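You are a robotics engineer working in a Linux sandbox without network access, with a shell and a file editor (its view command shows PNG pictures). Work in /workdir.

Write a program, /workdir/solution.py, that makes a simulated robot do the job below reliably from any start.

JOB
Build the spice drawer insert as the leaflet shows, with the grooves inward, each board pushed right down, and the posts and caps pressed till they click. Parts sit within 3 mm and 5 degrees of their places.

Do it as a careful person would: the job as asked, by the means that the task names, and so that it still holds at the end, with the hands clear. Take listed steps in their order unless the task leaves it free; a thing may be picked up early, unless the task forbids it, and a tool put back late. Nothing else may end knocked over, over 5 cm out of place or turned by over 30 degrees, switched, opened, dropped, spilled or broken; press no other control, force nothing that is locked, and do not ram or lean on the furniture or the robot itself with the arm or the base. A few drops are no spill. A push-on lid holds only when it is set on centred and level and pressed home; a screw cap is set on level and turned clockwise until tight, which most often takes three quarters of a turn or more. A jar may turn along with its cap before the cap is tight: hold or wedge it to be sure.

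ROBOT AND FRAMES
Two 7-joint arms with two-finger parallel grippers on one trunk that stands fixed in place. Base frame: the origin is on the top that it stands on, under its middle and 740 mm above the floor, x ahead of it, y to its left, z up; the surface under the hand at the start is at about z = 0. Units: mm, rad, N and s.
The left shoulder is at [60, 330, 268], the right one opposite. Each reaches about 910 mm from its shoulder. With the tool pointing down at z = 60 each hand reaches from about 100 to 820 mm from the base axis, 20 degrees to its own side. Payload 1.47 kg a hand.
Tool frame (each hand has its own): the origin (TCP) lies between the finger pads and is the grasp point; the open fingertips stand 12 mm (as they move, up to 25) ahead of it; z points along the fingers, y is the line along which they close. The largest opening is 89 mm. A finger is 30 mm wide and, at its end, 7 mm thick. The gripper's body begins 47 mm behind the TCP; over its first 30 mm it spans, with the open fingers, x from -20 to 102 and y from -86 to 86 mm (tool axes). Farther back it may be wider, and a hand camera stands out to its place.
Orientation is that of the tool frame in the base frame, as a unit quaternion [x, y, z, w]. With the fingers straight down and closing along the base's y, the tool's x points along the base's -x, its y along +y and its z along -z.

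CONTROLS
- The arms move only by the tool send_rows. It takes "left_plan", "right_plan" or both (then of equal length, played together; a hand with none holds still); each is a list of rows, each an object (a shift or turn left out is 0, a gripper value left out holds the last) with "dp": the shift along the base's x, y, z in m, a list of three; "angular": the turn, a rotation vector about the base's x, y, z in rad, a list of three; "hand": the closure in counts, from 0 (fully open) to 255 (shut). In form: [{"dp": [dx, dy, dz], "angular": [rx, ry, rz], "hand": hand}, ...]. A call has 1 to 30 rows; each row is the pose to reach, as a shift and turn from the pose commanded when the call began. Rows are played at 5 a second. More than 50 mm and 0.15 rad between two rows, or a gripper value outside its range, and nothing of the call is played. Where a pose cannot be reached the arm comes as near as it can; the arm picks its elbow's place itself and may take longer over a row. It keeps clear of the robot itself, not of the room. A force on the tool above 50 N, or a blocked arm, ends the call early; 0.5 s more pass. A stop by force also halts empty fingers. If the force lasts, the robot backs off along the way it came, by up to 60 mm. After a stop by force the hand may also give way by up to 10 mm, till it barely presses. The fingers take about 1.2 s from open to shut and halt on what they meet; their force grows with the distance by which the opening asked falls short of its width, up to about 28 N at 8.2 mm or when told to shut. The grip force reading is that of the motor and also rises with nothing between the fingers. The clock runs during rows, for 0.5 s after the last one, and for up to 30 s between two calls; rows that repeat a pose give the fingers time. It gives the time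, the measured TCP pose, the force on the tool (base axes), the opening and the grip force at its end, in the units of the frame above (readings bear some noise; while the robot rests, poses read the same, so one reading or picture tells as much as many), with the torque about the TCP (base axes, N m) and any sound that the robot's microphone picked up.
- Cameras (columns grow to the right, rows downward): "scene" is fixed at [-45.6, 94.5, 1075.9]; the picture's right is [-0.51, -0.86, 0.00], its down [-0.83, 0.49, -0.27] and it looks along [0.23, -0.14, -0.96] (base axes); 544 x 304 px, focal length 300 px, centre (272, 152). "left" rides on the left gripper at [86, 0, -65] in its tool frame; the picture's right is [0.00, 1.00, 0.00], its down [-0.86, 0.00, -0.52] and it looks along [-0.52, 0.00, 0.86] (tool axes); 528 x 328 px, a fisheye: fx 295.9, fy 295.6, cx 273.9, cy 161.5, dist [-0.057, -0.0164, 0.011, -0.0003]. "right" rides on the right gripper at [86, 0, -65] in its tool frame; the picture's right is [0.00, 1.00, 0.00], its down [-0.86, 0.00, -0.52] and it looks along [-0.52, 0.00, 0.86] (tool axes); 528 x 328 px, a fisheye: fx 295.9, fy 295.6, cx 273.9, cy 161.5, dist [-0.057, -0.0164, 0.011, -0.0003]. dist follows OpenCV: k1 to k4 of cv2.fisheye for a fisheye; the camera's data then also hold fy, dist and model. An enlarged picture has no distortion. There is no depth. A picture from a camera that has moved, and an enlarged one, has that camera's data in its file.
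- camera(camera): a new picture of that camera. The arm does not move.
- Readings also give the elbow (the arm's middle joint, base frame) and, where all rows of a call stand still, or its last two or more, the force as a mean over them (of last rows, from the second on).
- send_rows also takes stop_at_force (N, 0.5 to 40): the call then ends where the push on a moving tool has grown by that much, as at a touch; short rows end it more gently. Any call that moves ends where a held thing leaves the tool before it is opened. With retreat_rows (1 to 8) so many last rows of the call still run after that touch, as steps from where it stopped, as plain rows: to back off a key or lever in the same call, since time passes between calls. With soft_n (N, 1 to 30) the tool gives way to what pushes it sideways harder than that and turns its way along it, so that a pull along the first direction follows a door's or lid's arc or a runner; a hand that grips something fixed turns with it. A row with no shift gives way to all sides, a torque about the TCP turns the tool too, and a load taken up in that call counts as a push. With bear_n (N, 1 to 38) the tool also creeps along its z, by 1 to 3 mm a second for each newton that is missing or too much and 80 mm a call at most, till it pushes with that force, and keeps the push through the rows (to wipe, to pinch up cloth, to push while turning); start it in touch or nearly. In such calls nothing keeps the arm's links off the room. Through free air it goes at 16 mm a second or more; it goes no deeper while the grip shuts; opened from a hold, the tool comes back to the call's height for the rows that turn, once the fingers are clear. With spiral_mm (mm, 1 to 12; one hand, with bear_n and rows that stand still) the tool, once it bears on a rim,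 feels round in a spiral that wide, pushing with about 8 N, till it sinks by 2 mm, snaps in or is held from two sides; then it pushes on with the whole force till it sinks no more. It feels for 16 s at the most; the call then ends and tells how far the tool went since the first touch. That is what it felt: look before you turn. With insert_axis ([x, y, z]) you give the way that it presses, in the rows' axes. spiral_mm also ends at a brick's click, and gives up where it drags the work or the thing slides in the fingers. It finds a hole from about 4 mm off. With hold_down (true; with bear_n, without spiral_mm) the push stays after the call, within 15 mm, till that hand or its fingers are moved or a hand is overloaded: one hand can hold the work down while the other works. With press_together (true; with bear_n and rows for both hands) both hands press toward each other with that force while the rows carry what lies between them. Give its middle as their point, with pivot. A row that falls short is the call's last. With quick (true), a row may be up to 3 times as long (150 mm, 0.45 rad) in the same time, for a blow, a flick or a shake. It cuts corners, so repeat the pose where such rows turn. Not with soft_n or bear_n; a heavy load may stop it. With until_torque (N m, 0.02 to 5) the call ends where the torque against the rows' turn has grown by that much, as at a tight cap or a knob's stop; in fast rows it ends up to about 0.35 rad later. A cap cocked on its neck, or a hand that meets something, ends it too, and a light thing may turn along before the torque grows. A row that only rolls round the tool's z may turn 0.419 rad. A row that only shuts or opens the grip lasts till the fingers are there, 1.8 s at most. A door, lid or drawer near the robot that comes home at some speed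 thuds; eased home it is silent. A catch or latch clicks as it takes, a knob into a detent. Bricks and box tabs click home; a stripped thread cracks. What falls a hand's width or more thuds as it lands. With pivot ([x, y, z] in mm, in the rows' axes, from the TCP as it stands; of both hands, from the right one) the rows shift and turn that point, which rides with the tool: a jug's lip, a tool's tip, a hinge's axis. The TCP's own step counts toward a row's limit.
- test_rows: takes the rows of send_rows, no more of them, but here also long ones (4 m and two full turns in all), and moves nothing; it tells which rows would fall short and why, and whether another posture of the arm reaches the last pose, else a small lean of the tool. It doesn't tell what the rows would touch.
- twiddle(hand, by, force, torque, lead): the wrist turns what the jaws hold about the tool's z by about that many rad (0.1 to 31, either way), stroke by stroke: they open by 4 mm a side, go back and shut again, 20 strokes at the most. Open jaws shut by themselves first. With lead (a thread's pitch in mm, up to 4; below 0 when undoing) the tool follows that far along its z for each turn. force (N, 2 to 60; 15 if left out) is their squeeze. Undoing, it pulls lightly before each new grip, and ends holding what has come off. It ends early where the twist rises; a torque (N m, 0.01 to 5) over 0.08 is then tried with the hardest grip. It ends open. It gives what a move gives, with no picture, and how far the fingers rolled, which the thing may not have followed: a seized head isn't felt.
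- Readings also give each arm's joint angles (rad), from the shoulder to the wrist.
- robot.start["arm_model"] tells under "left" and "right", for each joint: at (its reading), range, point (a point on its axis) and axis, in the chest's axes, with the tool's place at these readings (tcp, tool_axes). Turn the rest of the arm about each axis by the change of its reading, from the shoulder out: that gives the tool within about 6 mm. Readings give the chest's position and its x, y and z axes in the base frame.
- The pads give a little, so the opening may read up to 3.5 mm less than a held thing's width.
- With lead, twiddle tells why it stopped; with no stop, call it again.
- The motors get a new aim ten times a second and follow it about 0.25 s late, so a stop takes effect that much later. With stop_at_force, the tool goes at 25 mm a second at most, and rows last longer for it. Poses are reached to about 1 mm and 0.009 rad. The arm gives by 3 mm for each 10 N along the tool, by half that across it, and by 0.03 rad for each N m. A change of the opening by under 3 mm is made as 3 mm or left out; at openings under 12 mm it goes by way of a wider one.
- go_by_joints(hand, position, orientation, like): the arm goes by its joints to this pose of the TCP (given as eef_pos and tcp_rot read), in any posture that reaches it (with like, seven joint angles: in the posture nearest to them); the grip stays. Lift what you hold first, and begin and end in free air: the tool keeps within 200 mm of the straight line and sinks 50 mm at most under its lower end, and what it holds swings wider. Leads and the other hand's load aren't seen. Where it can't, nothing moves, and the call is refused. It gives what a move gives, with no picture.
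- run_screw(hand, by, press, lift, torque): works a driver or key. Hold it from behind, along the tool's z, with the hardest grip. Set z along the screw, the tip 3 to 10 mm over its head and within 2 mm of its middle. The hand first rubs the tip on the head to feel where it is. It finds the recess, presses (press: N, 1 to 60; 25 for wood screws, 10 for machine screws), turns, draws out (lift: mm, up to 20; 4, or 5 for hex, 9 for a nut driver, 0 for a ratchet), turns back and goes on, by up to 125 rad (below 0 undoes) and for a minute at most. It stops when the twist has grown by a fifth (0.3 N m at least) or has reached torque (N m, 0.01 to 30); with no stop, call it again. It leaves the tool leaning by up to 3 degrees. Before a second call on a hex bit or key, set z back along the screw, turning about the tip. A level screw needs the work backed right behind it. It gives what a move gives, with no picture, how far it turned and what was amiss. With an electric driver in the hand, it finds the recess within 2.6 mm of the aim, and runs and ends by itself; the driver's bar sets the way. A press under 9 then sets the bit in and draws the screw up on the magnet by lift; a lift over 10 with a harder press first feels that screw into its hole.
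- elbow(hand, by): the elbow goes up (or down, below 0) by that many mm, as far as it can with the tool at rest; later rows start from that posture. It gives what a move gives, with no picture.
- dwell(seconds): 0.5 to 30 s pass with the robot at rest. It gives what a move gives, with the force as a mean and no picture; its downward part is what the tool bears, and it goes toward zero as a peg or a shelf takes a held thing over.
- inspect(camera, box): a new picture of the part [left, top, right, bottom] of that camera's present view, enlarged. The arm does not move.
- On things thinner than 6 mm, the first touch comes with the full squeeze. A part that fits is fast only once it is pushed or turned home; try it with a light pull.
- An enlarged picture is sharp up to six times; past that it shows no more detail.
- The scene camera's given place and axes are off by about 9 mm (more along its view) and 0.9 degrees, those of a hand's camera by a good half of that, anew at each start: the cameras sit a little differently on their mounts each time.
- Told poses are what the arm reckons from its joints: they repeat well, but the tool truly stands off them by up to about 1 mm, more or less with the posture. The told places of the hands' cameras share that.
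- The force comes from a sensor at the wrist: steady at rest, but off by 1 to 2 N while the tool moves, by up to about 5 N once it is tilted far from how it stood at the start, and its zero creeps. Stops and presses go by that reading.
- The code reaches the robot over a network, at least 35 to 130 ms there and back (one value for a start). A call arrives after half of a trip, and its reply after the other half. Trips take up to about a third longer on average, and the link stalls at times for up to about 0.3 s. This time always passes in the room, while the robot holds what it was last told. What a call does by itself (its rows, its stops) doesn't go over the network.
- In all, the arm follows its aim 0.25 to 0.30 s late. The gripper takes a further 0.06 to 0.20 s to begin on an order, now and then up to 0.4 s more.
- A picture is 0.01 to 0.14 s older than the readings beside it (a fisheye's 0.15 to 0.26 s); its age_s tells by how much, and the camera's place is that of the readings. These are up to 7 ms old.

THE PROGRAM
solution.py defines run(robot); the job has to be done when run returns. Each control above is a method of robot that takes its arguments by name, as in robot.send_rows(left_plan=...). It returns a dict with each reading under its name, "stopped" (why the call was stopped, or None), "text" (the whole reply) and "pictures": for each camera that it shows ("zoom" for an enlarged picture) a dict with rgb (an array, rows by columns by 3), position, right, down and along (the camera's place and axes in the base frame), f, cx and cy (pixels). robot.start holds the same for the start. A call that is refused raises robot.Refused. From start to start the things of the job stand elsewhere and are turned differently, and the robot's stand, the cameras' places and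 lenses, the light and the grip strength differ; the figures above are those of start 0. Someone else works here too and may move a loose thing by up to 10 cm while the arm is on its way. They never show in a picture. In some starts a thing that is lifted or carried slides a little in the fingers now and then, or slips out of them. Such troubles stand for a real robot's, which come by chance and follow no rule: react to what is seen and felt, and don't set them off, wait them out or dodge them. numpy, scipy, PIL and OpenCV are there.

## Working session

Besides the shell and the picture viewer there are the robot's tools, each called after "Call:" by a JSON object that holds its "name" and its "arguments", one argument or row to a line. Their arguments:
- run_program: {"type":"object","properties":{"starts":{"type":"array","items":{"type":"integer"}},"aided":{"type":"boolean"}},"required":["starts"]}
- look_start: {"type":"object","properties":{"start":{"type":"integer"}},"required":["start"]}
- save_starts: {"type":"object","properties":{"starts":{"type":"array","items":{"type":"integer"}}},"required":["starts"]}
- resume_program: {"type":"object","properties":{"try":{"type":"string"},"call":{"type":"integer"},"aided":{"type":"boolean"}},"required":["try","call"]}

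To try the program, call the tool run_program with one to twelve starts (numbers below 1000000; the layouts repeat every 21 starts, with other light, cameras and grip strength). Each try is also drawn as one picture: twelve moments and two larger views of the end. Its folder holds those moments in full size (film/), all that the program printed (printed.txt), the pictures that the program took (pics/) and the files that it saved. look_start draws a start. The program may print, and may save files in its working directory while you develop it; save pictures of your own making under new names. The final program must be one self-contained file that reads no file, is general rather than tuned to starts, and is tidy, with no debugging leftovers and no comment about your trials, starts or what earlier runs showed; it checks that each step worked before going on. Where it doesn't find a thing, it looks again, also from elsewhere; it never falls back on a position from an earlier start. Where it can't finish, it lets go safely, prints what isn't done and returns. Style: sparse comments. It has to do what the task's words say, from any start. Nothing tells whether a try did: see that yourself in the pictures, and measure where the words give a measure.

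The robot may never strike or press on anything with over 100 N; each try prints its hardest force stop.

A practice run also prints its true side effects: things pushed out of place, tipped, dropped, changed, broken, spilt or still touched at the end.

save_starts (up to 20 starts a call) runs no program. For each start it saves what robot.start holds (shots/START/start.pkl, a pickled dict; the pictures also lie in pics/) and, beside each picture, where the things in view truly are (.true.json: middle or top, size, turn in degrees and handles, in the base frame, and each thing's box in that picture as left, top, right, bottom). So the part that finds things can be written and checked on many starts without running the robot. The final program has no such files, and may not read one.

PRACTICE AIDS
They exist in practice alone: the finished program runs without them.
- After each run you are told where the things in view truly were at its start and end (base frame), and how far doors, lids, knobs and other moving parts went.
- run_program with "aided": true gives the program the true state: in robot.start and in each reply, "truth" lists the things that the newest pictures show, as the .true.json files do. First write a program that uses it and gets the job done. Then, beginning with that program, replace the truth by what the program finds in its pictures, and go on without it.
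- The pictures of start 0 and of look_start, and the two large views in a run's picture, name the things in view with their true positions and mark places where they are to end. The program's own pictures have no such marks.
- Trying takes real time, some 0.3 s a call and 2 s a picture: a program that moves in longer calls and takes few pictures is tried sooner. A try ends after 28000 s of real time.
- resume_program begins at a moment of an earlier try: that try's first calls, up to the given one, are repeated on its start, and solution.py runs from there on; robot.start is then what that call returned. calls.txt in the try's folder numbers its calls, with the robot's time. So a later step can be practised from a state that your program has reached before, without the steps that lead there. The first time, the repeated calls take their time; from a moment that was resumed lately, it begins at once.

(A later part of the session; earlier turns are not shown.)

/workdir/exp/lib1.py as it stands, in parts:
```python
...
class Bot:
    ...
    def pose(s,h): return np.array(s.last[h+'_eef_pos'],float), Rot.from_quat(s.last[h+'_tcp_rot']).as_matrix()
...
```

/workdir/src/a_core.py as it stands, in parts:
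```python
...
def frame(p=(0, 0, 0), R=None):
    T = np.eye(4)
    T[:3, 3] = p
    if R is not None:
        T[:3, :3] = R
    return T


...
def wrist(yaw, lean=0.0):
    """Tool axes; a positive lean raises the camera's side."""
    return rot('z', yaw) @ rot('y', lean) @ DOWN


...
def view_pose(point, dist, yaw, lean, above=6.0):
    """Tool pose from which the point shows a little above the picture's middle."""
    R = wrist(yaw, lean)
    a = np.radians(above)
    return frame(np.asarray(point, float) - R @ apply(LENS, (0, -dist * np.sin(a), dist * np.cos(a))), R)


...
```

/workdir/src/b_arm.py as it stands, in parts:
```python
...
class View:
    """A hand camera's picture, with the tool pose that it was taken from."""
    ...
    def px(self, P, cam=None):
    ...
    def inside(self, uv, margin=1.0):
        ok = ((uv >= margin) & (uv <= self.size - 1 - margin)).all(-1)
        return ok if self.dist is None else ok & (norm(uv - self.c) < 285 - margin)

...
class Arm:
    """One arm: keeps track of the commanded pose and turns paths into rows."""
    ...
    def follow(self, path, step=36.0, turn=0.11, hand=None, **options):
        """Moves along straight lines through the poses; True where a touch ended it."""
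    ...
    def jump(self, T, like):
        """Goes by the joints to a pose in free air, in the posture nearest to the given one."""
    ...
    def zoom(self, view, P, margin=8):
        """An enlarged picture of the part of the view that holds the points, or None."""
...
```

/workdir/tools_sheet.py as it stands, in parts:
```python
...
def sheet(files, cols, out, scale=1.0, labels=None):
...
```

```bash
cd /workdir && cat src/b_arm.py exp/survey0.py exp/devwrap.py
```

```text
# ---------------------------------------------------------------- pictures

class View:
    """A hand camera's picture, with the tool pose that it was taken from."""

    def __init__(self, pic, mount, width):
        self.rgb = np.asarray(pic['rgb'], np.float32)
        u, _, v = np.linalg.svd(np.array([pic['right'], pic['down'], pic['along']], float).T)
        self.told = frame(pic['position'], u @ v)
        self.tool = self.told @ inv(LENS)
        self.dist = pic.get('dist') if pic.get('model') == 'fisheye' else None
        self.f = np.array([pic['f'], pic.get('fy') or pic['f']], float)
        self.c = np.array([pic['cx'], pic['cy']], float) - (0.0 if self.dist is None else 0.45)
        self.size = np.array(self.rgb.shape[1::-1])
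        self.fingers = [(self.tool @ T, half) for T, half in finger_boxes(width)]
        self.maps = {}
        self.remount(mount)

    def remount(self, mount):
        self.cam = self.told @ twist(mount)
        self.eye = self.cam[:3, 3]

    def px(self, P, cam=None):
        cam = self.cam if cam is None else cam
        q = (np.asarray(P, float) - cam[:3, 3]) @ cam[:3, :3]
        if self.dist is None:
            return self.c + self.f * q[..., :2] / np.maximum(q[..., 2:], 1e-3)
        r = np.maximum(np.hypot(q[..., 0], q[..., 1]), 1e-9)
        a = np.minimum(np.arctan2(r, q[..., 2]), 1.5)
        k, a2 = self.dist, a * a
        a = a * (1 + a2 * (k[0] + a2 * (k[1] + a2 * (k[2] + a2 * k[3]))))
        return self.c + self.f * q[..., :2] * (a / r)[..., None]

    def inside(self, uv, margin=1.0):
        ok = ((uv >= margin) & (uv <= self.size - 1 - margin)).all(-1)
        return ok if self.dist is None else ok & (norm(uv - self.c) < 285 - margin)

    def sample(self, image, uv):
        shape = uv.shape[:-1]
        uv = uv.reshape(-1, 2).astype(np.float32)
        n = len(uv)
        uv = np.concatenate([uv, np.zeros((-n % 1024, 2), np.float32)]).reshape(-1, 1024, 2)
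        out = cv2.remap(image, uv, None, cv2.INTER_LINEAR, borderMode=cv2.BORDER_REPLICATE)
        return out.reshape((-1,) + image.shape[2:])[:n].reshape(shape + image.shape[2:])


# ---------------------------------------------------------------- arms

class Arm:
    """One arm: keeps track of the commanded pose and turns paths into rows."""

    def __init__(self, robot, name):
        self.robot, self.name = robot, name
        self.side = 1 if name == 'left' else -1
        chest = np.array(robot.start['chest position'], float)
        self.shoulder = chest + robot.start['arm_model'][name]['point'][0]
        self.mount = np.zeros(6)
        self.read(robot.start)
        self.aim = self.pose

    def read(self, reply):
        key = self.name + '_'
        self.pose = frame(reply[key + 'eef_pos'], Rotation.from_quat(reply[key + 'tcp_rot']).as_matrix())
        self.force = np.array(reply[key + 'ft_force'], float)
        self.torque = np.array(reply[key + 'wrist_torque'], float)
        self.width = float(reply[key + 'grip_width'])
        self.squeeze = float(reply[key + 'grip_force'])
        self.joints = np.array(reply[key + 'joint angles'], float)
        self.text = reply['text']

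    def rows(self, poses, hand=None):
        rows = []
        for T in poses:
            d, w = gap(self.aim, T)
            rows.append({'dp': (d / 1000).tolist(), 'angular': w.tolist()})
            if hand is not None:
                rows[-1]['hand'] = int(hand)
        return {self.name + '_plan': rows}

    def send(self, poses, hand=None, **options):
        """Plays one call; returns whether it ended at a touch that was asked for."""
        try:
            reply = self.robot.send_rows(**self.rows(poses, hand), **options)
        except self.robot.Refused as why:
            raise Trouble(f'a move was refused: {why}') from None
        self.read(reply)
        stop = reply['stopped'] or ''
        short = 'out of reach' in self.text
        self.aim = self.pose if stop or short or 'bear_n' in options else poses[-1]
        if 'left the tool' in stop:
            raise Slipped('the part slipped out of the fingers')
        if short:
            raise Trouble(f'the {self.name} arm fell short')
        if stop and 'as much as was asked' not in stop and not options.get('spiral_mm'):
            raise Trouble(stop)
        return bool(stop)

    def follow(self, path, step=36.0, turn=0.11, hand=None, **options):
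        """Moves along straight lines through the poses; True where a touch ended it."""
        poses, last = [], self.aim
        for T in path:
            d, w = gap(last, T)
            n = max(1, int(np.ceil(max(norm(d) / step, norm(w) / turn))))
            poses += [blend(last, T, k / n) for k in range(1, n + 1)]
            last = T
        calls = int(np.ceil(len(poses) / 26))
        for chunk in np.array_split(np.arange(len(poses)), calls):
            if self.send([poses[k] for k in chunk], hand, **options):
                return True
        d, w = gap(self.aim, self.pose)
        if norm(self.force) < 3:
            self.aim = blend(self.aim, self.pose, 1.0 if norm(d) > 2.5 or norm(w) > 0.02 else 0.25)
        return False

    def reaches(self, path):
        try:
            return 'every row is in reach' in self.robot.test_rows(**self.rows(path))['text']
        except self.robot.Refused:
            return False

    def open_to(self, width):
        self.send([self.aim], hand=round(float(np.clip((88.7 - width) / 0.3495, 0, 255))))

    def shut(self):
        self.send([self.aim], hand=255)

    def jump(self, T, like):
        """Goes by the joints to a pose in free air, in the posture nearest to the given one."""
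        try:
            reply = self.robot.go_by_joints(hand=self.name, position=T[:3, 3].tolist(), like=list(like),
                                            orientation=Rotation.from_matrix(T[:3, :3]).as_quat().tolist())
        except self.robot.Refused:
            return False
        self.read(reply)
        self.aim = self.pose
        return not reply['stopped']

    def look(self):
        return View(self.robot.camera(camera=self.name)['pictures'][self.name], self.mount, self.width)

    def zoom(self, view, P, margin=8):
        """An enlarged picture of the part of the view that holds the points, or None."""
        uv = view.px(P)
        uv = uv[view.inside(uv, -margin)]
        if not len(uv):
            return None
        half = min(max(np.ptp(uv, axis=0).max() / 2 + margin, 36), 160)
        mid = np.clip((uv.min(0) + uv.max(0)) / 2, half, view.size - 1 - half)
        reply = self.robot.inspect(camera=self.name, box=[int(v) for v in (*(mid - half), *(mid + half))])
        return View(reply['pictures']['zoom'], self.mount, self.width)


def run(robot):
    L,R=Arm(robot,'left'),Arm(robot,'right')
    for a in (L,R):
        p=a.pose[:3,3]
        a.follow([frame((min(p[0],380),p[1],370),a.pose[:3,:3])],step=45)
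    for a in (L,R):
        print(a.name,a.joints)
        print(a.jump(frame((330,330*a.side,350),wrist(90*a.side)),[0,-.4,0,2.0,0,1.5,-1.57]),a.joints,a.pose[:3,3],a.text.split('\n')[-3:])
    def go(a,tag,T):
        try: a.follow([T],step=45,turn=0.14)
        except Trouble as e: print('trouble',e,[l for l in a.text.split('\n') if 'reach' in l])
        v=a.look(); print(tag,REC._n,a.joints,a.pose[:3,3])
        return v
    c=(310,-185,12)
    for k,(yaw,lean,dist) in enumerate([(-90,24,430),(-20,22,330),(-90,0,300),(-160,24,330),(-110,40,270)]):
        go(R,'Rcal%d'%k,view_pose(c,dist,yaw,lean))
    go(R,'Rrack',view_pose((300,-450,30),330,-110,24))
    go(R,'Rcap0',view_pose((400,-590,0),400,-110,24))
    go(R,'Rcap1',view_pose((130,-600,0),400,-160,24))
    R.follow([frame((250,-560,330),wrist(-130))],step=45,turn=.14)
    go(L,'Lpost0',view_pose((440,200,0),420,90,24))
    go(L,'Lpost1',view_pose((170,170,0),400,70,24))
    go(L,'Lpost2',view_pose((270,250,0),420,150,10))
    for k,(yaw,lean,dist) in enumerate([(180,20,340),(90,35,340),(0,20,330)]):
        if k==1: c=(310,-150,12)
        go(L,'Lcal%d'%k,view_pose(c,dist,yaw,lean))

# ---- dev wrapper
import pickle as _pk, time as _tm
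np.set_printoptions(precision=2, suppress=True, linewidth=220)
class _Rec:
    def __init__(s, robot):
        s._r=robot; s.start=robot.start; s.Refused=robot.Refused; s._f=open('calls.pkl','wb'); s._n=0
        _pk.dump(('start',{},s._pack(robot.start)),s._f)
    def _pack(s,r):
        r=dict(r); r['pictures']={k:dict(p,rgb=cv2.imencode('.png',p['rgb'])[1]) for k,p in (r.get('pictures') or {}).items()}
        return r
    def __getattr__(s,name):
        fn=getattr(s._r,name)
        def call(**kw):
            s._n+=1
            try: r=fn(**kw)
            except s.Refused as e:
                _pk.dump((name,kw,str(e)),s._f); s._f.flush(); raise
            _pk.dump((name,kw,s._pack(r)),s._f); s._f.flush()
            return r
        return call
_run=run
def run(robot):
    global REC
    REC=_Rec(robot); t=_tm.time(); c=_tm.process_time()
    try: _run(REC)
    finally: print('real %.0f s, cpu %.0f s'%(_tm.time()-t,_tm.process_time()-c))
```

```bash
cd /workdir && cat exp/ba0.py geo.py tools_sheet.py
```

```text
import sys,glob; sys.path.insert(0,'/workdir')
from geo import *
from scipy.optimize import least_squares
from scipy.ndimage import map_coordinates, gaussian_filter1d
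def rz(a): return Rot.from_euler('z',a,degrees=True).as_matrix()
OFF=np.zeros(2)
def fixed(pic,e):
    C=np.array([pic['right'],pic['down'],pic['along']]).T; U,_,V=np.linalg.svd(C); C=U@V
    q=dict(pic); q['position']=pic['position']+C@e[:3]; C2=C@Rot.from_rotvec(np.array(e[3:6])/1000).as_matrix()
    q['right'],q['down'],q['along']=C2.T
    if 'fy' in q: q['cx']+=OFF[0]; q['cy']+=OFF[1]
    if len(e)>6:
        q['f']=pic['f']*(1+e[6]/1000)
        if 'fy' in q: q['fy']=pic['fy']*(1+e[6]/1000)
    return q
def measure(pic,P,T,S,rad,minamp=12):
    g=pic.setdefault('g',pic['rgb'].astype(np.float32)@np.float32([.35,.45,.2]))
    u=project(pic,P); t=project(pic,P+0.2*T)-u; t/=np.linalg.norm(t,axis=1)[:,None]+1e-9
    n=np.c_[-t[:,1],t[:,0]]; n*=np.sign(((project(pic,P+0.2*S)-u)*n).sum(1))[:,None]
    s=np.arange(-rad-4,rad+4.01,.5); a=np.arange(-2,3.)
    xy=u[:,None,None]+s[None,:,None,None]*n[:,None,None]+a[None,None,:,None]*t[:,None,None]
    H,W=g.shape; ok=((xy[...,0]>0)&(xy[...,0]<W-1)&(xy[...,1]>0)&(xy[...,1]<H-1)).all((1,2))&(((P-pic['position'])@pic['along'])>5)
    prof=map_coordinates(g,[xy[...,1],xy[...,0]],order=1,mode='nearest').mean(2)
    d=gaussian_filter1d(prof,2,axis=1,order=1)*2
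    k=d[:,8:-8].argmax(1)+8; i=np.arange(len(k)); y0,y1,y2=d[i,k-1],d[i,k],d[i,k+1]
    off=s[k]+.5*np.clip(.5*(y0-y2)/np.minimum(y0-2*y1+y2,-1e-6),-1,1)
    ok&=(y1*3>minamp)&(k>8)&(k<len(s)-9)
    return ok,u+off[:,None]*n,n
def rect(cx,cy,a,b,z,step,inward,trim=1.):
    P=[];T=[];S=[]
    for ax,(h,l) in enumerate(((a,b),(b,a))):
        m=max(2,int(2*(l-trim)/step))
        for sg in (1,-1):
            for t in np.linspace(-l+trim,l-trim,m):
                p=[0,0,z];p[ax]=sg*h;p[1-ax]=t;tt=[0,0,0];tt[1-ax]=1;ss=[0,0,0];ss[ax]=-sg*inward
                P.append(np.add(p,[cx,cy,0]));T.append(tt);S.append(ss)
    return np.array(P,float),np.array(T,float),np.array(S,float)
D0=np.array([150,110,128,88,134,94,6.,0,0,0])
def model(d):
    parts=[rect(0,0,D0[0],D0[1],0,4,1),rect(0,0,D0[2],D0[3],0,4,-1)]+[rect(x*D0[4],y*D0[5],6,6,0,1.2,-1,1.5) for x in(1,-1) for y in (1,-1)]
    P,T,S=[np.concatenate([p[i] for p in parts]) for i in range(3)]
    kind=np.concatenate([np.full(len(p[0]),min(i,2)) for i,p in enumerate(parts)])
    return P,T,S,kind
P0,T0,S0,kind=model(D0)
def shape(d):
    P=P0.copy(); ax=np.abs(S0[:,:2])
    P[:,:2]+=(kind==0)[:,None]*ax*np.sign(P0[:,:2])*(d[0:2]-D0[0:2])+(kind==1)[:,None]*ax*np.sign(P0[:,:2])*(d[2:4]-D0[2:4])+(kind==2)[:,None]*(np.sign(P0[:,:2])*(d[4:6]-D0[4:6])+S0[:,:2]*(d[6]-6))
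    P[:,2]+=(kind==1)*d[7]
    return P
if __name__=='__main__':
    run=sys.argv[1]
    fs=sorted(glob.glob(run+'/cal*.pkl')); pics=[pickle.load(open(f,'rb'))['pic'] for f in fs]
    x=np.r_[np.zeros(7),328,-197,12,-93,D0]
    def world(x): R=rz(x[10]); return shape(x[11:])@R.T+x[7:10],T0@R.T,S0@R.T
    for it,(rad,zoom,free) in enumerate([(9,0,0),(5,0,0),(3,0,0),(8,1,0),(10,1,1),(10,1,1),(6,1,1),(4,1,1),(4,1,2)]):
        P,T,S=world(x); obs=[]
        for p in pics:
            fish='model' in p
            if not fish and not zoom: continue
            q=fixed(p,x[:7]); ok,m,n=measure(q,P,T,S,rad if not(fish and zoom) else 2); p['g']=q['g']
            obs.append((p,np.where(ok)[0],m[ok],n[ok]))
        idx=list(range(6))+[7,8,9,10]+(list(range(11,21)) if free else [])+([6] if free>1 else [])
        def res(y,split=False):
            z=x.copy(); z[idx]=y; P,_,_=world(z); OFF[:]=z[19:21]
            r=[((project(fixed(p,z[:7]),P[i])-m)*n).sum(1) for p,i,m,n in obs]
            return r if split else np.concatenate(r)
        s=least_squares(res,x[idx],loss='cauchy',f_scale=max(.5,rad/6)); x[idx]=s.x
        r=res(s.x,True); print(it,x,np.median(np.abs(np.concatenate(r))))
    # per view own pose fit
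    for k in range(12):
        o=[ob for ob,f in zip(obs,fs) if f'cal{k:02d}' in f]; P,_,_=world(x)
        for sel,name in ((lambda p:'model' in p,'fish'),(lambda p:'model' not in p,'zoom')):
            def rs(y):
                Q=(P-x[7:10])@rz(y[3]).T+x[7:10]+y[:3]
                return np.concatenate([((project(fixed(p,x[:7]),Q[i])-m)*n).sum(1) for p,i,m,n in o if sel(p)])
            s=least_squares(rs,np.zeros(4),loss='cauchy',f_scale=.5); print(k,name,s.x,np.median(np.abs(s.fun)).round(3),len(s.fun),end=' | ')
        print()
    M=[];
    for f in fs:
        d=pickle.load(open(f,'rb')); p,R=d['pose']; M.append(np.r_[R.T@(d['pic']['position']-p),R.T@d['pic']['along'],R.T@d['pic']['right']])
    print(np.mean(M,0).round(4).tolist())
import numpy as np, cv2, pickle, json
from scipy.spatial.transform import Rotation as Rot
np.set_printoptions(precision=2, suppress=True, linewidth=200)
def project(pic,P):
    R=np.array([pic['right'],pic['down'],pic['along']]); q=(np.asarray(P,float)-pic['position'])@R.T
    if pic.get('model')=='fisheye':
        r=np.hypot(q[...,0],q[...,1]); th=np.arctan2(r,q[...,2]); k=pic['dist']; t2=th*th
        d=th*(1+t2*(k[0]+t2*(k[1]+t2*(k[2]+t2*k[3]))))/np.maximum(r,1e-9)
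        return np.stack([pic['f']*q[...,0]*d+pic['cx'],pic['fy']*q[...,1]*d+pic['cy']],-1)
    z=np.maximum(q[...,2],1e-3)
    return np.stack([pic['f']*q[...,0]/z+pic['cx'],pic['f']*q[...,1]/z+pic['cy']],-1)
def ortho(pic,x0,x1,y0,y1,res,z=0):
    xs=np.arange(x1,x0,-res); ys=np.arange(y1,y0,-res)
    X,Y=np.meshgrid(xs,ys,indexing='ij')
    uv=project(pic,np.stack([X,Y,0*X+z],-1)).astype(np.float32)
    return cv2.remap(pic['rgb'],uv[...,0],uv[...,1],cv2.INTER_LINEAR)
def things(i):
    th={}
    for c in ['scene','left','right']:
        for t in json.load(open(f'/workdir/shots/{i}/pics/000_{c}.true.json'))['things']:
            th[(t['name'],tuple(t['centre']))]=t
    return list(th.values())
import cv2, numpy as np, sys
def sheet(files, cols, out, scale=1.0, labels=None):
    ims=[cv2.imread(f) if isinstance(f,str) else f for f in files]
    h=max(i.shape[0] for i in ims); w=max(i.shape[1] for i in ims)
    rows=(len(ims)+cols-1)//cols
    S=np.zeros((rows*h,cols*w,3),np.uint8)
    for k,i in enumerate(ims):
        S[(k//cols)*h:(k//cols)*h+i.shape[0],(k%cols)*w:(k%cols)*w+i.shape[1]]=i
        if labels: cv2.putText(S,str(labels[k]),((k%cols)*w+4,(k//cols)*h+16),0,0.55,(0,255,255),2)
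    if scale!=1: S=cv2.resize(S,None,fx=scale,fy=scale,interpolation=cv2.INTER_AREA if scale<1 else cv2.INTER_CUBIC)
    cv2.imwrite(out,S)
```

View /workdir/runs/011_start10/film.png

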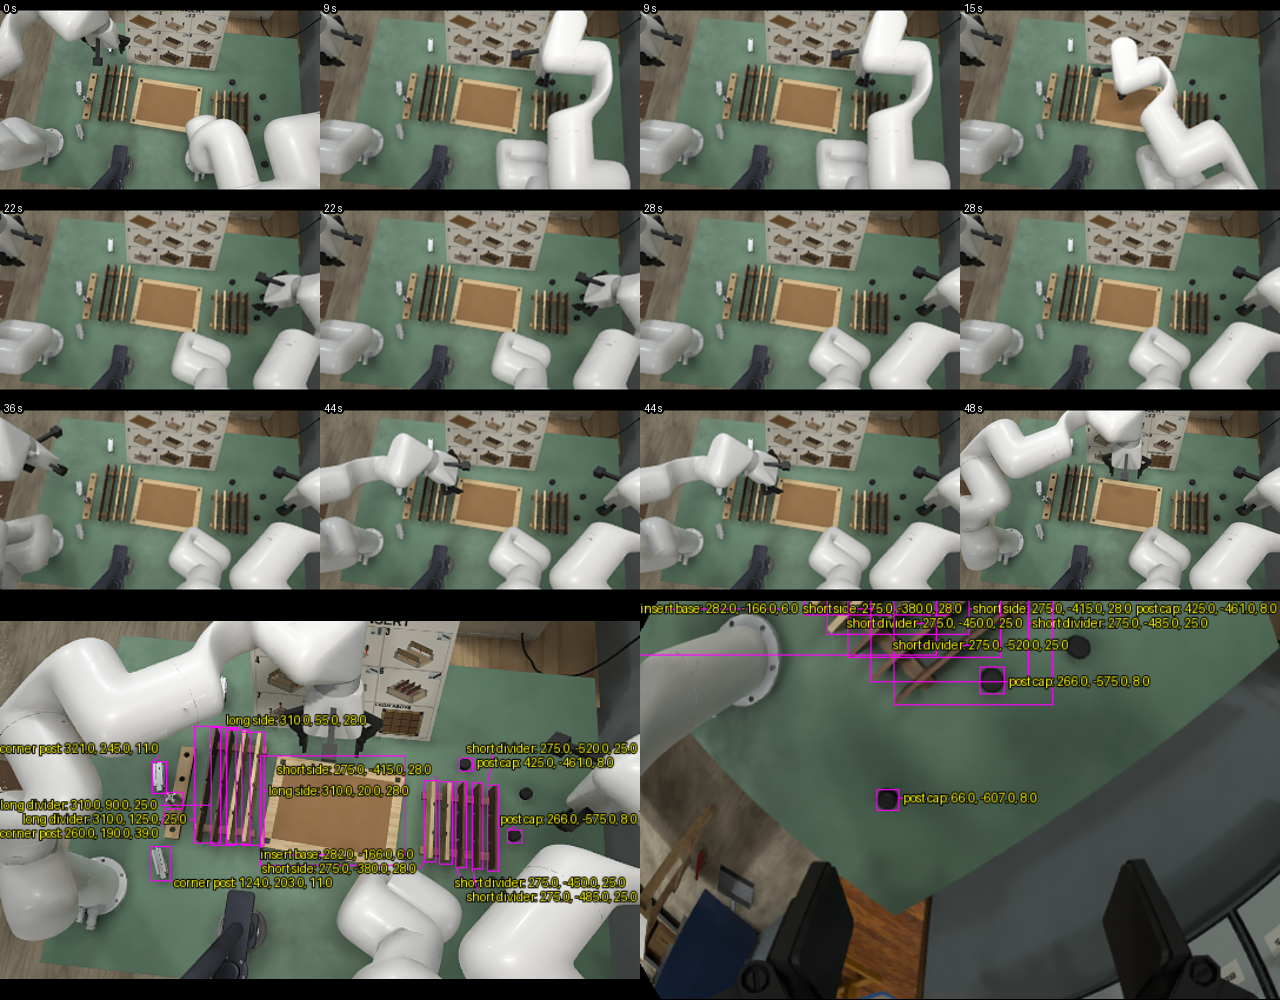

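```bash
cd /workdir && ls runs/011_start10 runs/011_start10/pics runs/004_start0 runs/004_start0/pics | head -150; cat runs/011_start10/printed.txt; python -c "
import sys; sys.path.insert(0,'.')
from tools_sheet import sheet
import glob
fs=sorted(glob.glob('runs/011_start10/pics/*.png'))[3:]
sheet(fs,3,'tmp/s.png',1.0,[f.split('/')[-1] for f in fs])"
```

```text
runs/004_start0:
a_stand.pkl
a_stand.png
a_stand_z0.pkl
a_stand_z0.png
b_standtop.pkl
b_standtop.png
b_standtop_z0.pkl
b_standtop_z0.png
c_lying.pkl
c_lying.png
c_lying_z0.pkl
c_lying_z0.png
calls.txt
d_lying.pkl
d_lying.png
d_lying_z0.pkl
d_lying_z0.png
e_rack.pkl
e_rack.png
e_rack_z0.pkl
e_rack_z0.png
f_rack.pkl
f_rack.png
f_rack_z0.pkl
f_rack_z0.png
film
film.png
g_rack.pkl
g_rack.png
g_rack_z0.pkl
g_rack_z0.png
h_rack.pkl
h_rack.png
h_rack_z0.pkl
h_rack_z0.png
i_cap.pkl
i_cap.png
i_cap_z0.pkl
i_cap_z0.png
j_base.pkl
j_base.png
pics
printed.txt
solution.py

runs/004_start0/pics:
000_left.json
000_left.png
000_right.json
000_right.png
000_scene.json
000_scene.png
002_left.json
002_left.png
003_zoom.json
003_zoom.png
005_left.json
005_left.png
006_zoom.json
006_zoom.png
010_left.json
010_left.png
011_zoom.json
011_zoom.png
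015_left.json
015_left.png
016_zoom.json
016_zoom.png
019_left.json
019_left.png
020_zoom.json
020_zoom.png
023_left.json
023_left.png
024_zoom.json
024_zoom.png
029_right.json
029_right.png
030_zoom.json
030_zoom.png
032_right.json
032_right.png
033_zoom.json
033_zoom.png
036_right.json
036_right.png
037_zoom.json
037_zoom.png
040_right.json
040_right.png

runs/011_start10:
calls.pkl
calls.txt
film
film.png
pics
printed.txt
solution.py

runs/011_start10/pics:
000_left.json
000_left.png
000_right.json
000_right.png
000_scene.json
000_scene.png
007_right.json
007_right.png
009_right.json
009_right.png
012_right.json
012_right.png
014_right.json
014_right.png
016_right.json
016_right.png
019_right.json
019_right.png
021_right.json
021_right.png
023_right.json
023_right.png
027_left.json
027_left.png
029_left.json
029_left.png
032_left.json
032_left.png
034_left.json
034_left.png
037_left.json
037_left.png
039_left.json
039_left.png
left [ 0.63 -0.2   0.07  1.84  0.01  1.49 -2.45]
True [ 0.03 -0.7  -0.02  2.29 -0.01  1.55 -1.56] [329.9 330.1 349.4] ['right_elbow: [49.0, -308.8, 564.8]', 'chest position: [-0.1, -0.1, 268.1]', 'chest axes: [[1.0, 0.0001, 0.0], [-0.0001, 1.0, 0.0], [0.0, 0.0, 1.0]]']
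right [-1.21 -0.26 -0.07  1.9  -0.02  1.5   1.87]
True [ 0.04 -0.7  -0.03  2.29 -0.02  1.55 -1.55] [ 329.8 -330.   350.1] ['right_elbow: [-89.9, -338.3, 525.0]', 'chest position: [-0.1, -0.1, 268.1]', 'chest axes: [[1.0, 0.0, 0.0], [0.0, 1.0, 0.0], [0.0, 0.0, 1.0]]']
Rcal0 6 [ 0.13 -0.79 -0.07  2.41  0.36  1.5  -1.51] [ 310.7 -228.4  348.1]
Rcal1 8 [ 0.46 -0.28 -0.18  2.25  0.18  1.49 -2.53] [ 346.  -197.2  249. ]
Rcal2 10 [ 0.29 -0.57  0.31  2.56  0.18  1.13 -1.09] [ 310.  -143.7  218.8]
Rcal3 12 [ 0.13 -1.42  0.4   2.94  0.46  1.19 -0.15] [ 266.9 -201.5  247.3]
Rcal4 14 [-0.15 -1.07 -0.3   3.1   0.49  1.11 -1.76] [ 278.3 -273.5  168.6]
Rrack 16 [-0.28 -0.63 -0.52  2.44  0.1   1.41 -1.94] [ 284.8 -493.5  266.1]
Rcap0 18 [-0.17  0.07 -0.79  1.77  0.38  1.58 -2.24] [ 384.8 -631.5  306.6]
Rcap1 20 [-0.75 -0.79 -0.74  2.33 -0.08  1.49 -1.65] [  87.6 -614.8  305.9]
Lpost0 23 [ 0.14 -0.34 -0.13  2.15  0.38  1.34 -1.64] [439.7 243.8 326.5]
Lpost1 25 [ 0.2  -1.17 -0.04  2.66  0.38  1.72 -1.69] [185.1 211.3 307.7]
Lpost2 27 [-0.35 -1.03  0.4   2.48  0.44  1.51 -0.63] [301.9 231.3 328. ]
Lcal0 29 [ 0.7   0.25  0.66  1.73 -0.54  1.18  1.54] [ 281.7 -184.8  261.6]
Lcal1 31 [ 0.99 -0.31 -0.08  2.49  0.67  0.56 -1.17] [309.3 -58.5 244.1]
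Lcal2 33 [ 1.03  0.47 -0.15  1.35  0.34  1.56 -2.29] [ 339.6 -149.5  250.3]
real 40 s, cpu 0 s
```

View /workdir/tmp/s.png

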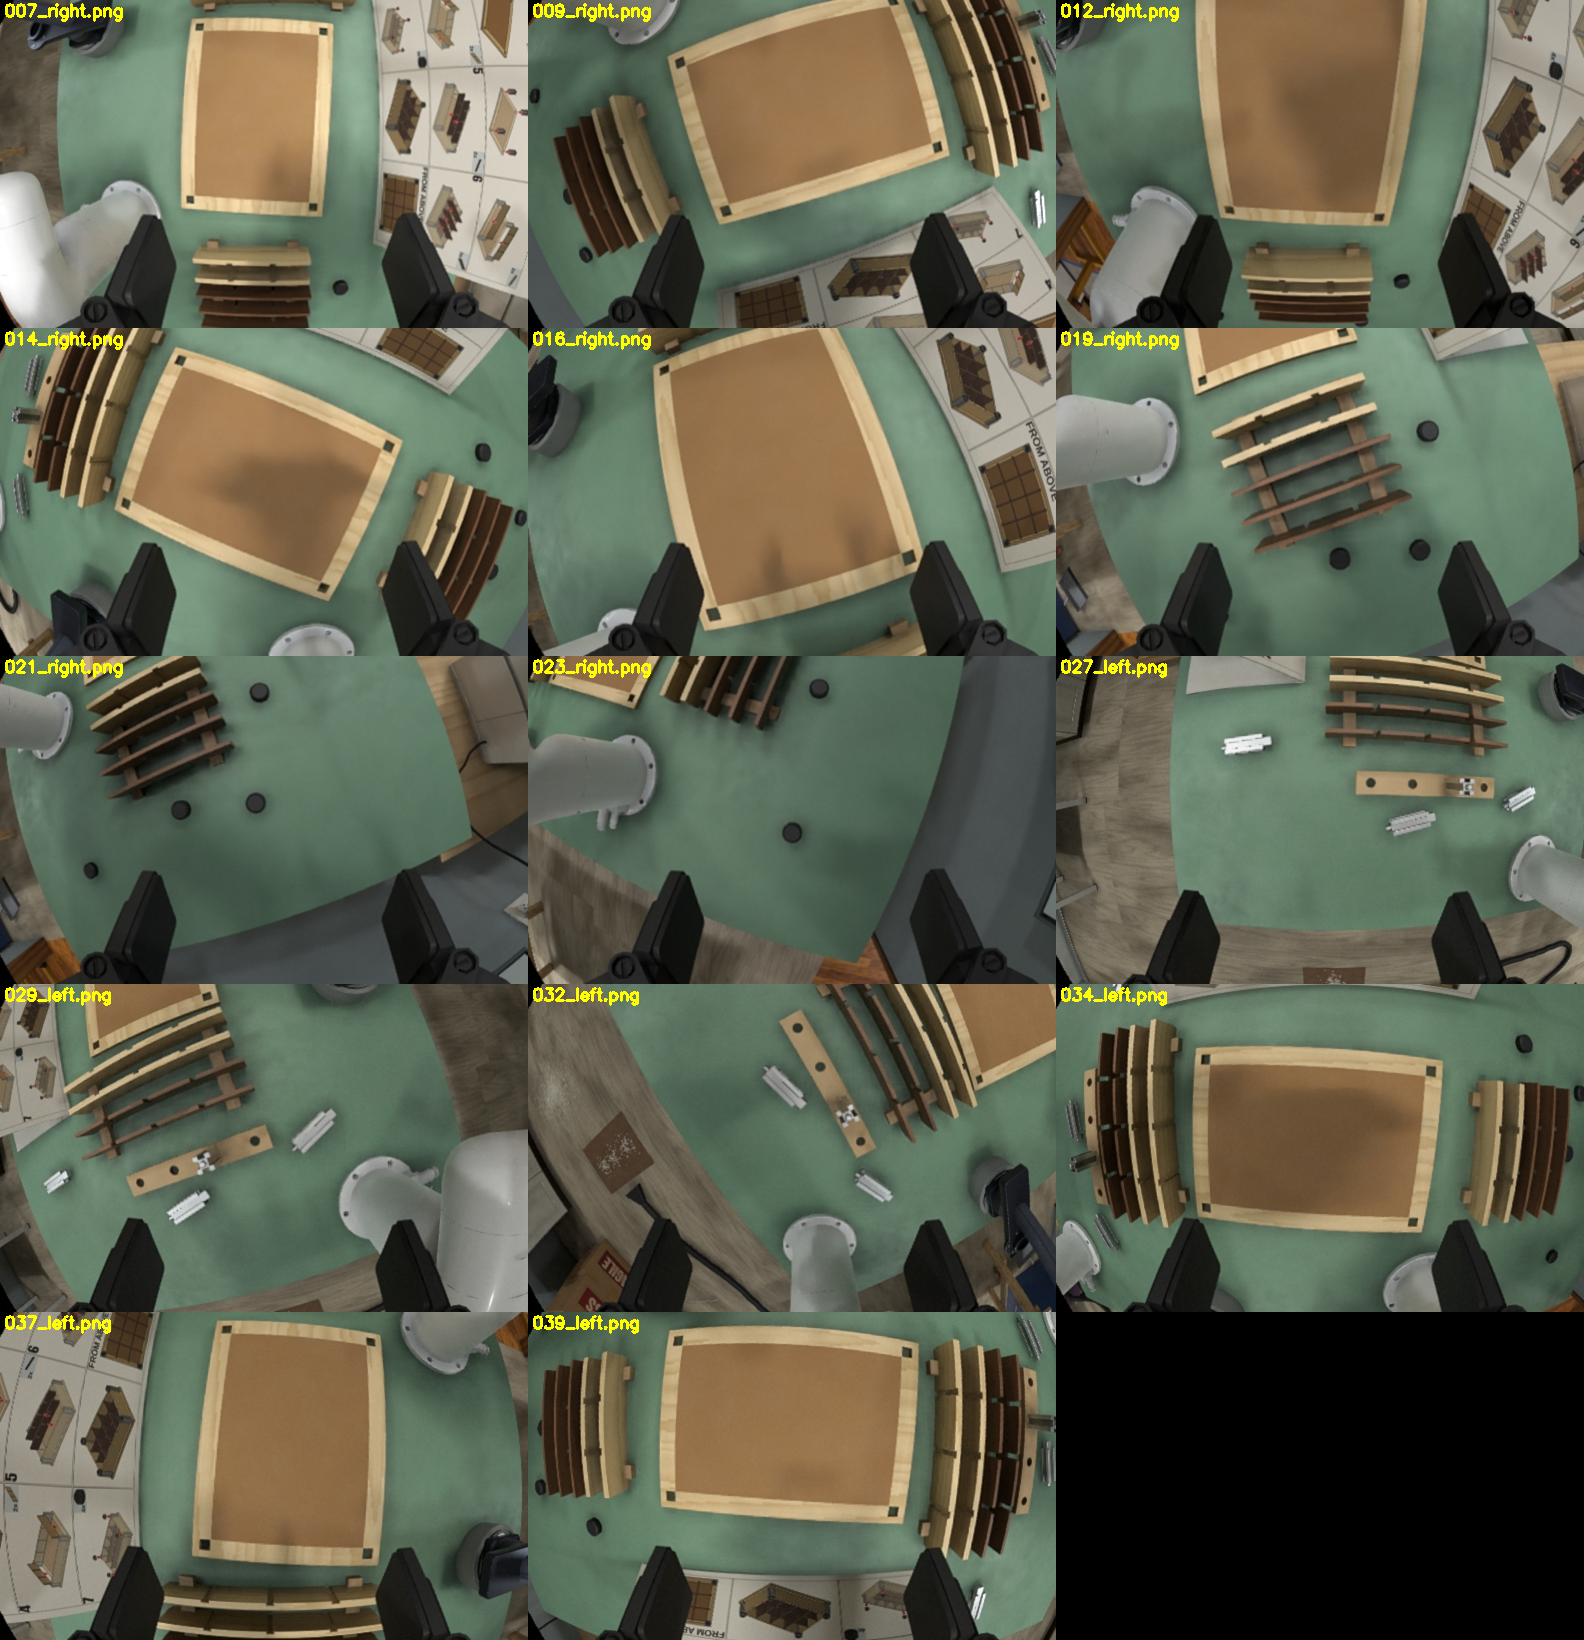

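```bash
cd /workdir && python -c "
from tools_sheet import sheet
import glob
fs=sorted(glob.glob('runs/004_start0/*_z0.png'))
sheet(fs,3,'tmp/s.png',0.9,[f.split('/')[-1] for f in fs])"
```

```text
(no output)
```

View /workdir/tmp/s.png

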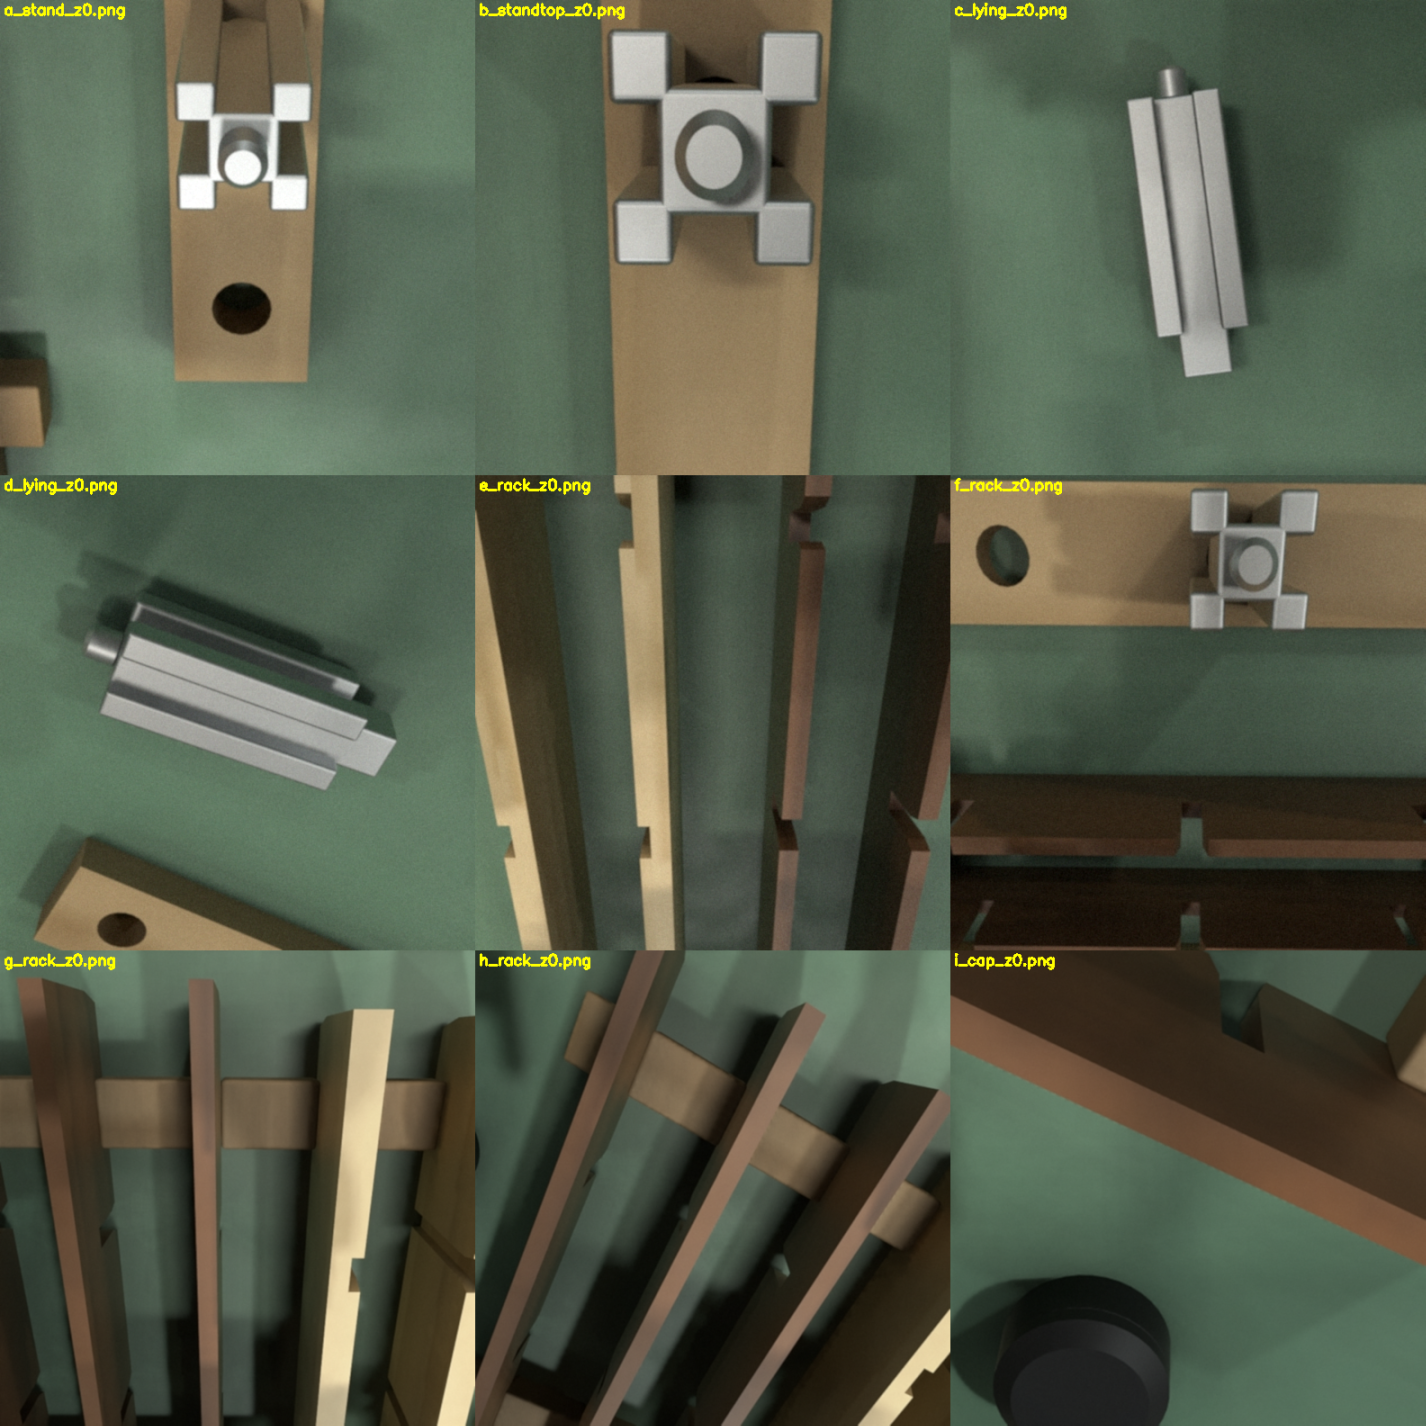

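```bash
cd /workdir && python - <<'E'
import pickle
f=open('runs/011_start10/calls.pkl','rb')
n,kw,r=pickle.load(f)
print(r.keys()); print(r['truth'][:3] if isinstance(r['truth'],list) else {k:(v[:3] if isinstance(v,list) else v) for k,v in r['truth'].items()})
E
cat > exp/survey1.py <<'E'

def run(robot):
    L,R=Arm(robot,'left'),Arm(robot,'right')
    for a in (L,R):
        p=a.pose[:3,3]
        a.follow([frame((min(p[0],380),p[1],370),a.pose[:3,:3])],step=45)
    for a in (L,R):
        print(a.jump(frame((330,330*a.side,350),wrist(90*a.side)),[0,-.4,0,2.0,0,1.5,-1.57]),a.joints)
    def go(a,tag,T):
        try: a.follow([T],step=45,turn=0.14)
        except Trouble as e: print('trouble',e,[l for l in a.text.split('\n') if 'reach' in l])
        r=robot.camera(camera=a.name); v=View(r['pictures'][a.name],a.mount,a.width); print(tag,REC._n,a.joints,a.pose[:3,3])
        return v,r['truth']
    def things(tr,name):
        out={}
        for t in (tr if isinstance(tr,list) else sum([v for v in tr.values() if isinstance(v,list)],[])):
            if t['name']==name: out[tuple(t['centre'])]=t
        return list(out.values())
    def cube(c,r): return np.array(list(itertools.product((-r,r),(-r,r),(-8,12))))+c
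    v,tr=go(R,'Rcal0',view_pose((310,-185,12),430,-90,24))
    c=np.r_[things(tr,'insert base')[0]['centre'][:2],12]
    for k,(yaw,lean,dist) in enumerate([(-15,22,340),(-90,2,350),(-165,22,340),(-100,34,340)]):
        go(R,'Rcal%d'%(k+1),view_pose(c,dist,yaw,lean))
    v,tr=go(R,'Rlong',view_pose((335,70,50),320,-90,24))
    v,tr=go(R,'Rshort',view_pose((300,-450,50),300,-90,24))
    v,tr=go(R,'Rcap0',view_pose((400,-590,0),400,-110,24))
    v,tr=go(R,'Rcap1',view_pose((130,-600,0),400,-160,24))
    for t in things(tr,'post cap')[:2]:
        if v.inside(v.px(t['centre']),20): R.zoom(v,cube(t['centre'],22))
    R.follow([frame((250,-560,330),wrist(-130))],step=45,turn=.14)
    for k,T in enumerate([view_pose((440,200,0),420,90,24),view_pose((150,170,0),420,70,24)]):
        v,tr=go(L,'Lpost%d'%k,T)
        for t in things(tr,'corner post'):
            if v.inside(v.px(t['centre']),20) and (t['centre'][0]>290)==(k==0): L.zoom(v,cube(np.add(t['centre'],(0,0,0 if t['centre'][2]<20 else 25)),42))
    for k,(yaw,lean,dist) in enumerate([(170,20,340),(90,35,340),(10,20,330)]):
        go(L,'Lcal%d'%k,view_pose(c+(0,25*(k==1),0),dist,yaw,lean))
E
cat src/a_core.py src/b_arm.py exp/survey1.py exp/devwrap.py > solution.py
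```

```text
dict_keys(['stopped', 'text', 't', 'left_eef_pos', 'left_tcp_rot', 'left_ft_force', 'left_wrist_torque', 'left_grip_width', 'left_grip_force', 'left_joint angles', 'left_elbow', 'right_eef_pos', 'right_tcp_rot', 'right_ft_force', 'right_wrist_torque', 'right_grip_width', 'right_grip_force', 'right_joint angles', 'right_elbow', 'chest position', 'chest axes', 'truth', 'pictures', 'arm_model'])
[{'name': 'insert base', 'centre': [282.0, -166.0, 6.0], 'size': [300.0, 220.0, 12.0], 'yaw': -93.0, 'tilt': 0, 'foot_top_z': [0.0, 12.0]}, {'name': 'long side', 'centre': [310.0, 55.0, 28.0], 'size': [256.0, 8.0, 55.0], 'yaw': 0.0, 'tilt': 0, 'foot_top_z': [0.0, 55.0]}, {'name': 'short side', 'centre': [275.0, -380.0, 28.0], 'size': [176.0, 8.0, 55.0], 'yaw': 0.0, 'tilt': 0, 'foot_top_z': [0.0, 55.0]}]
```

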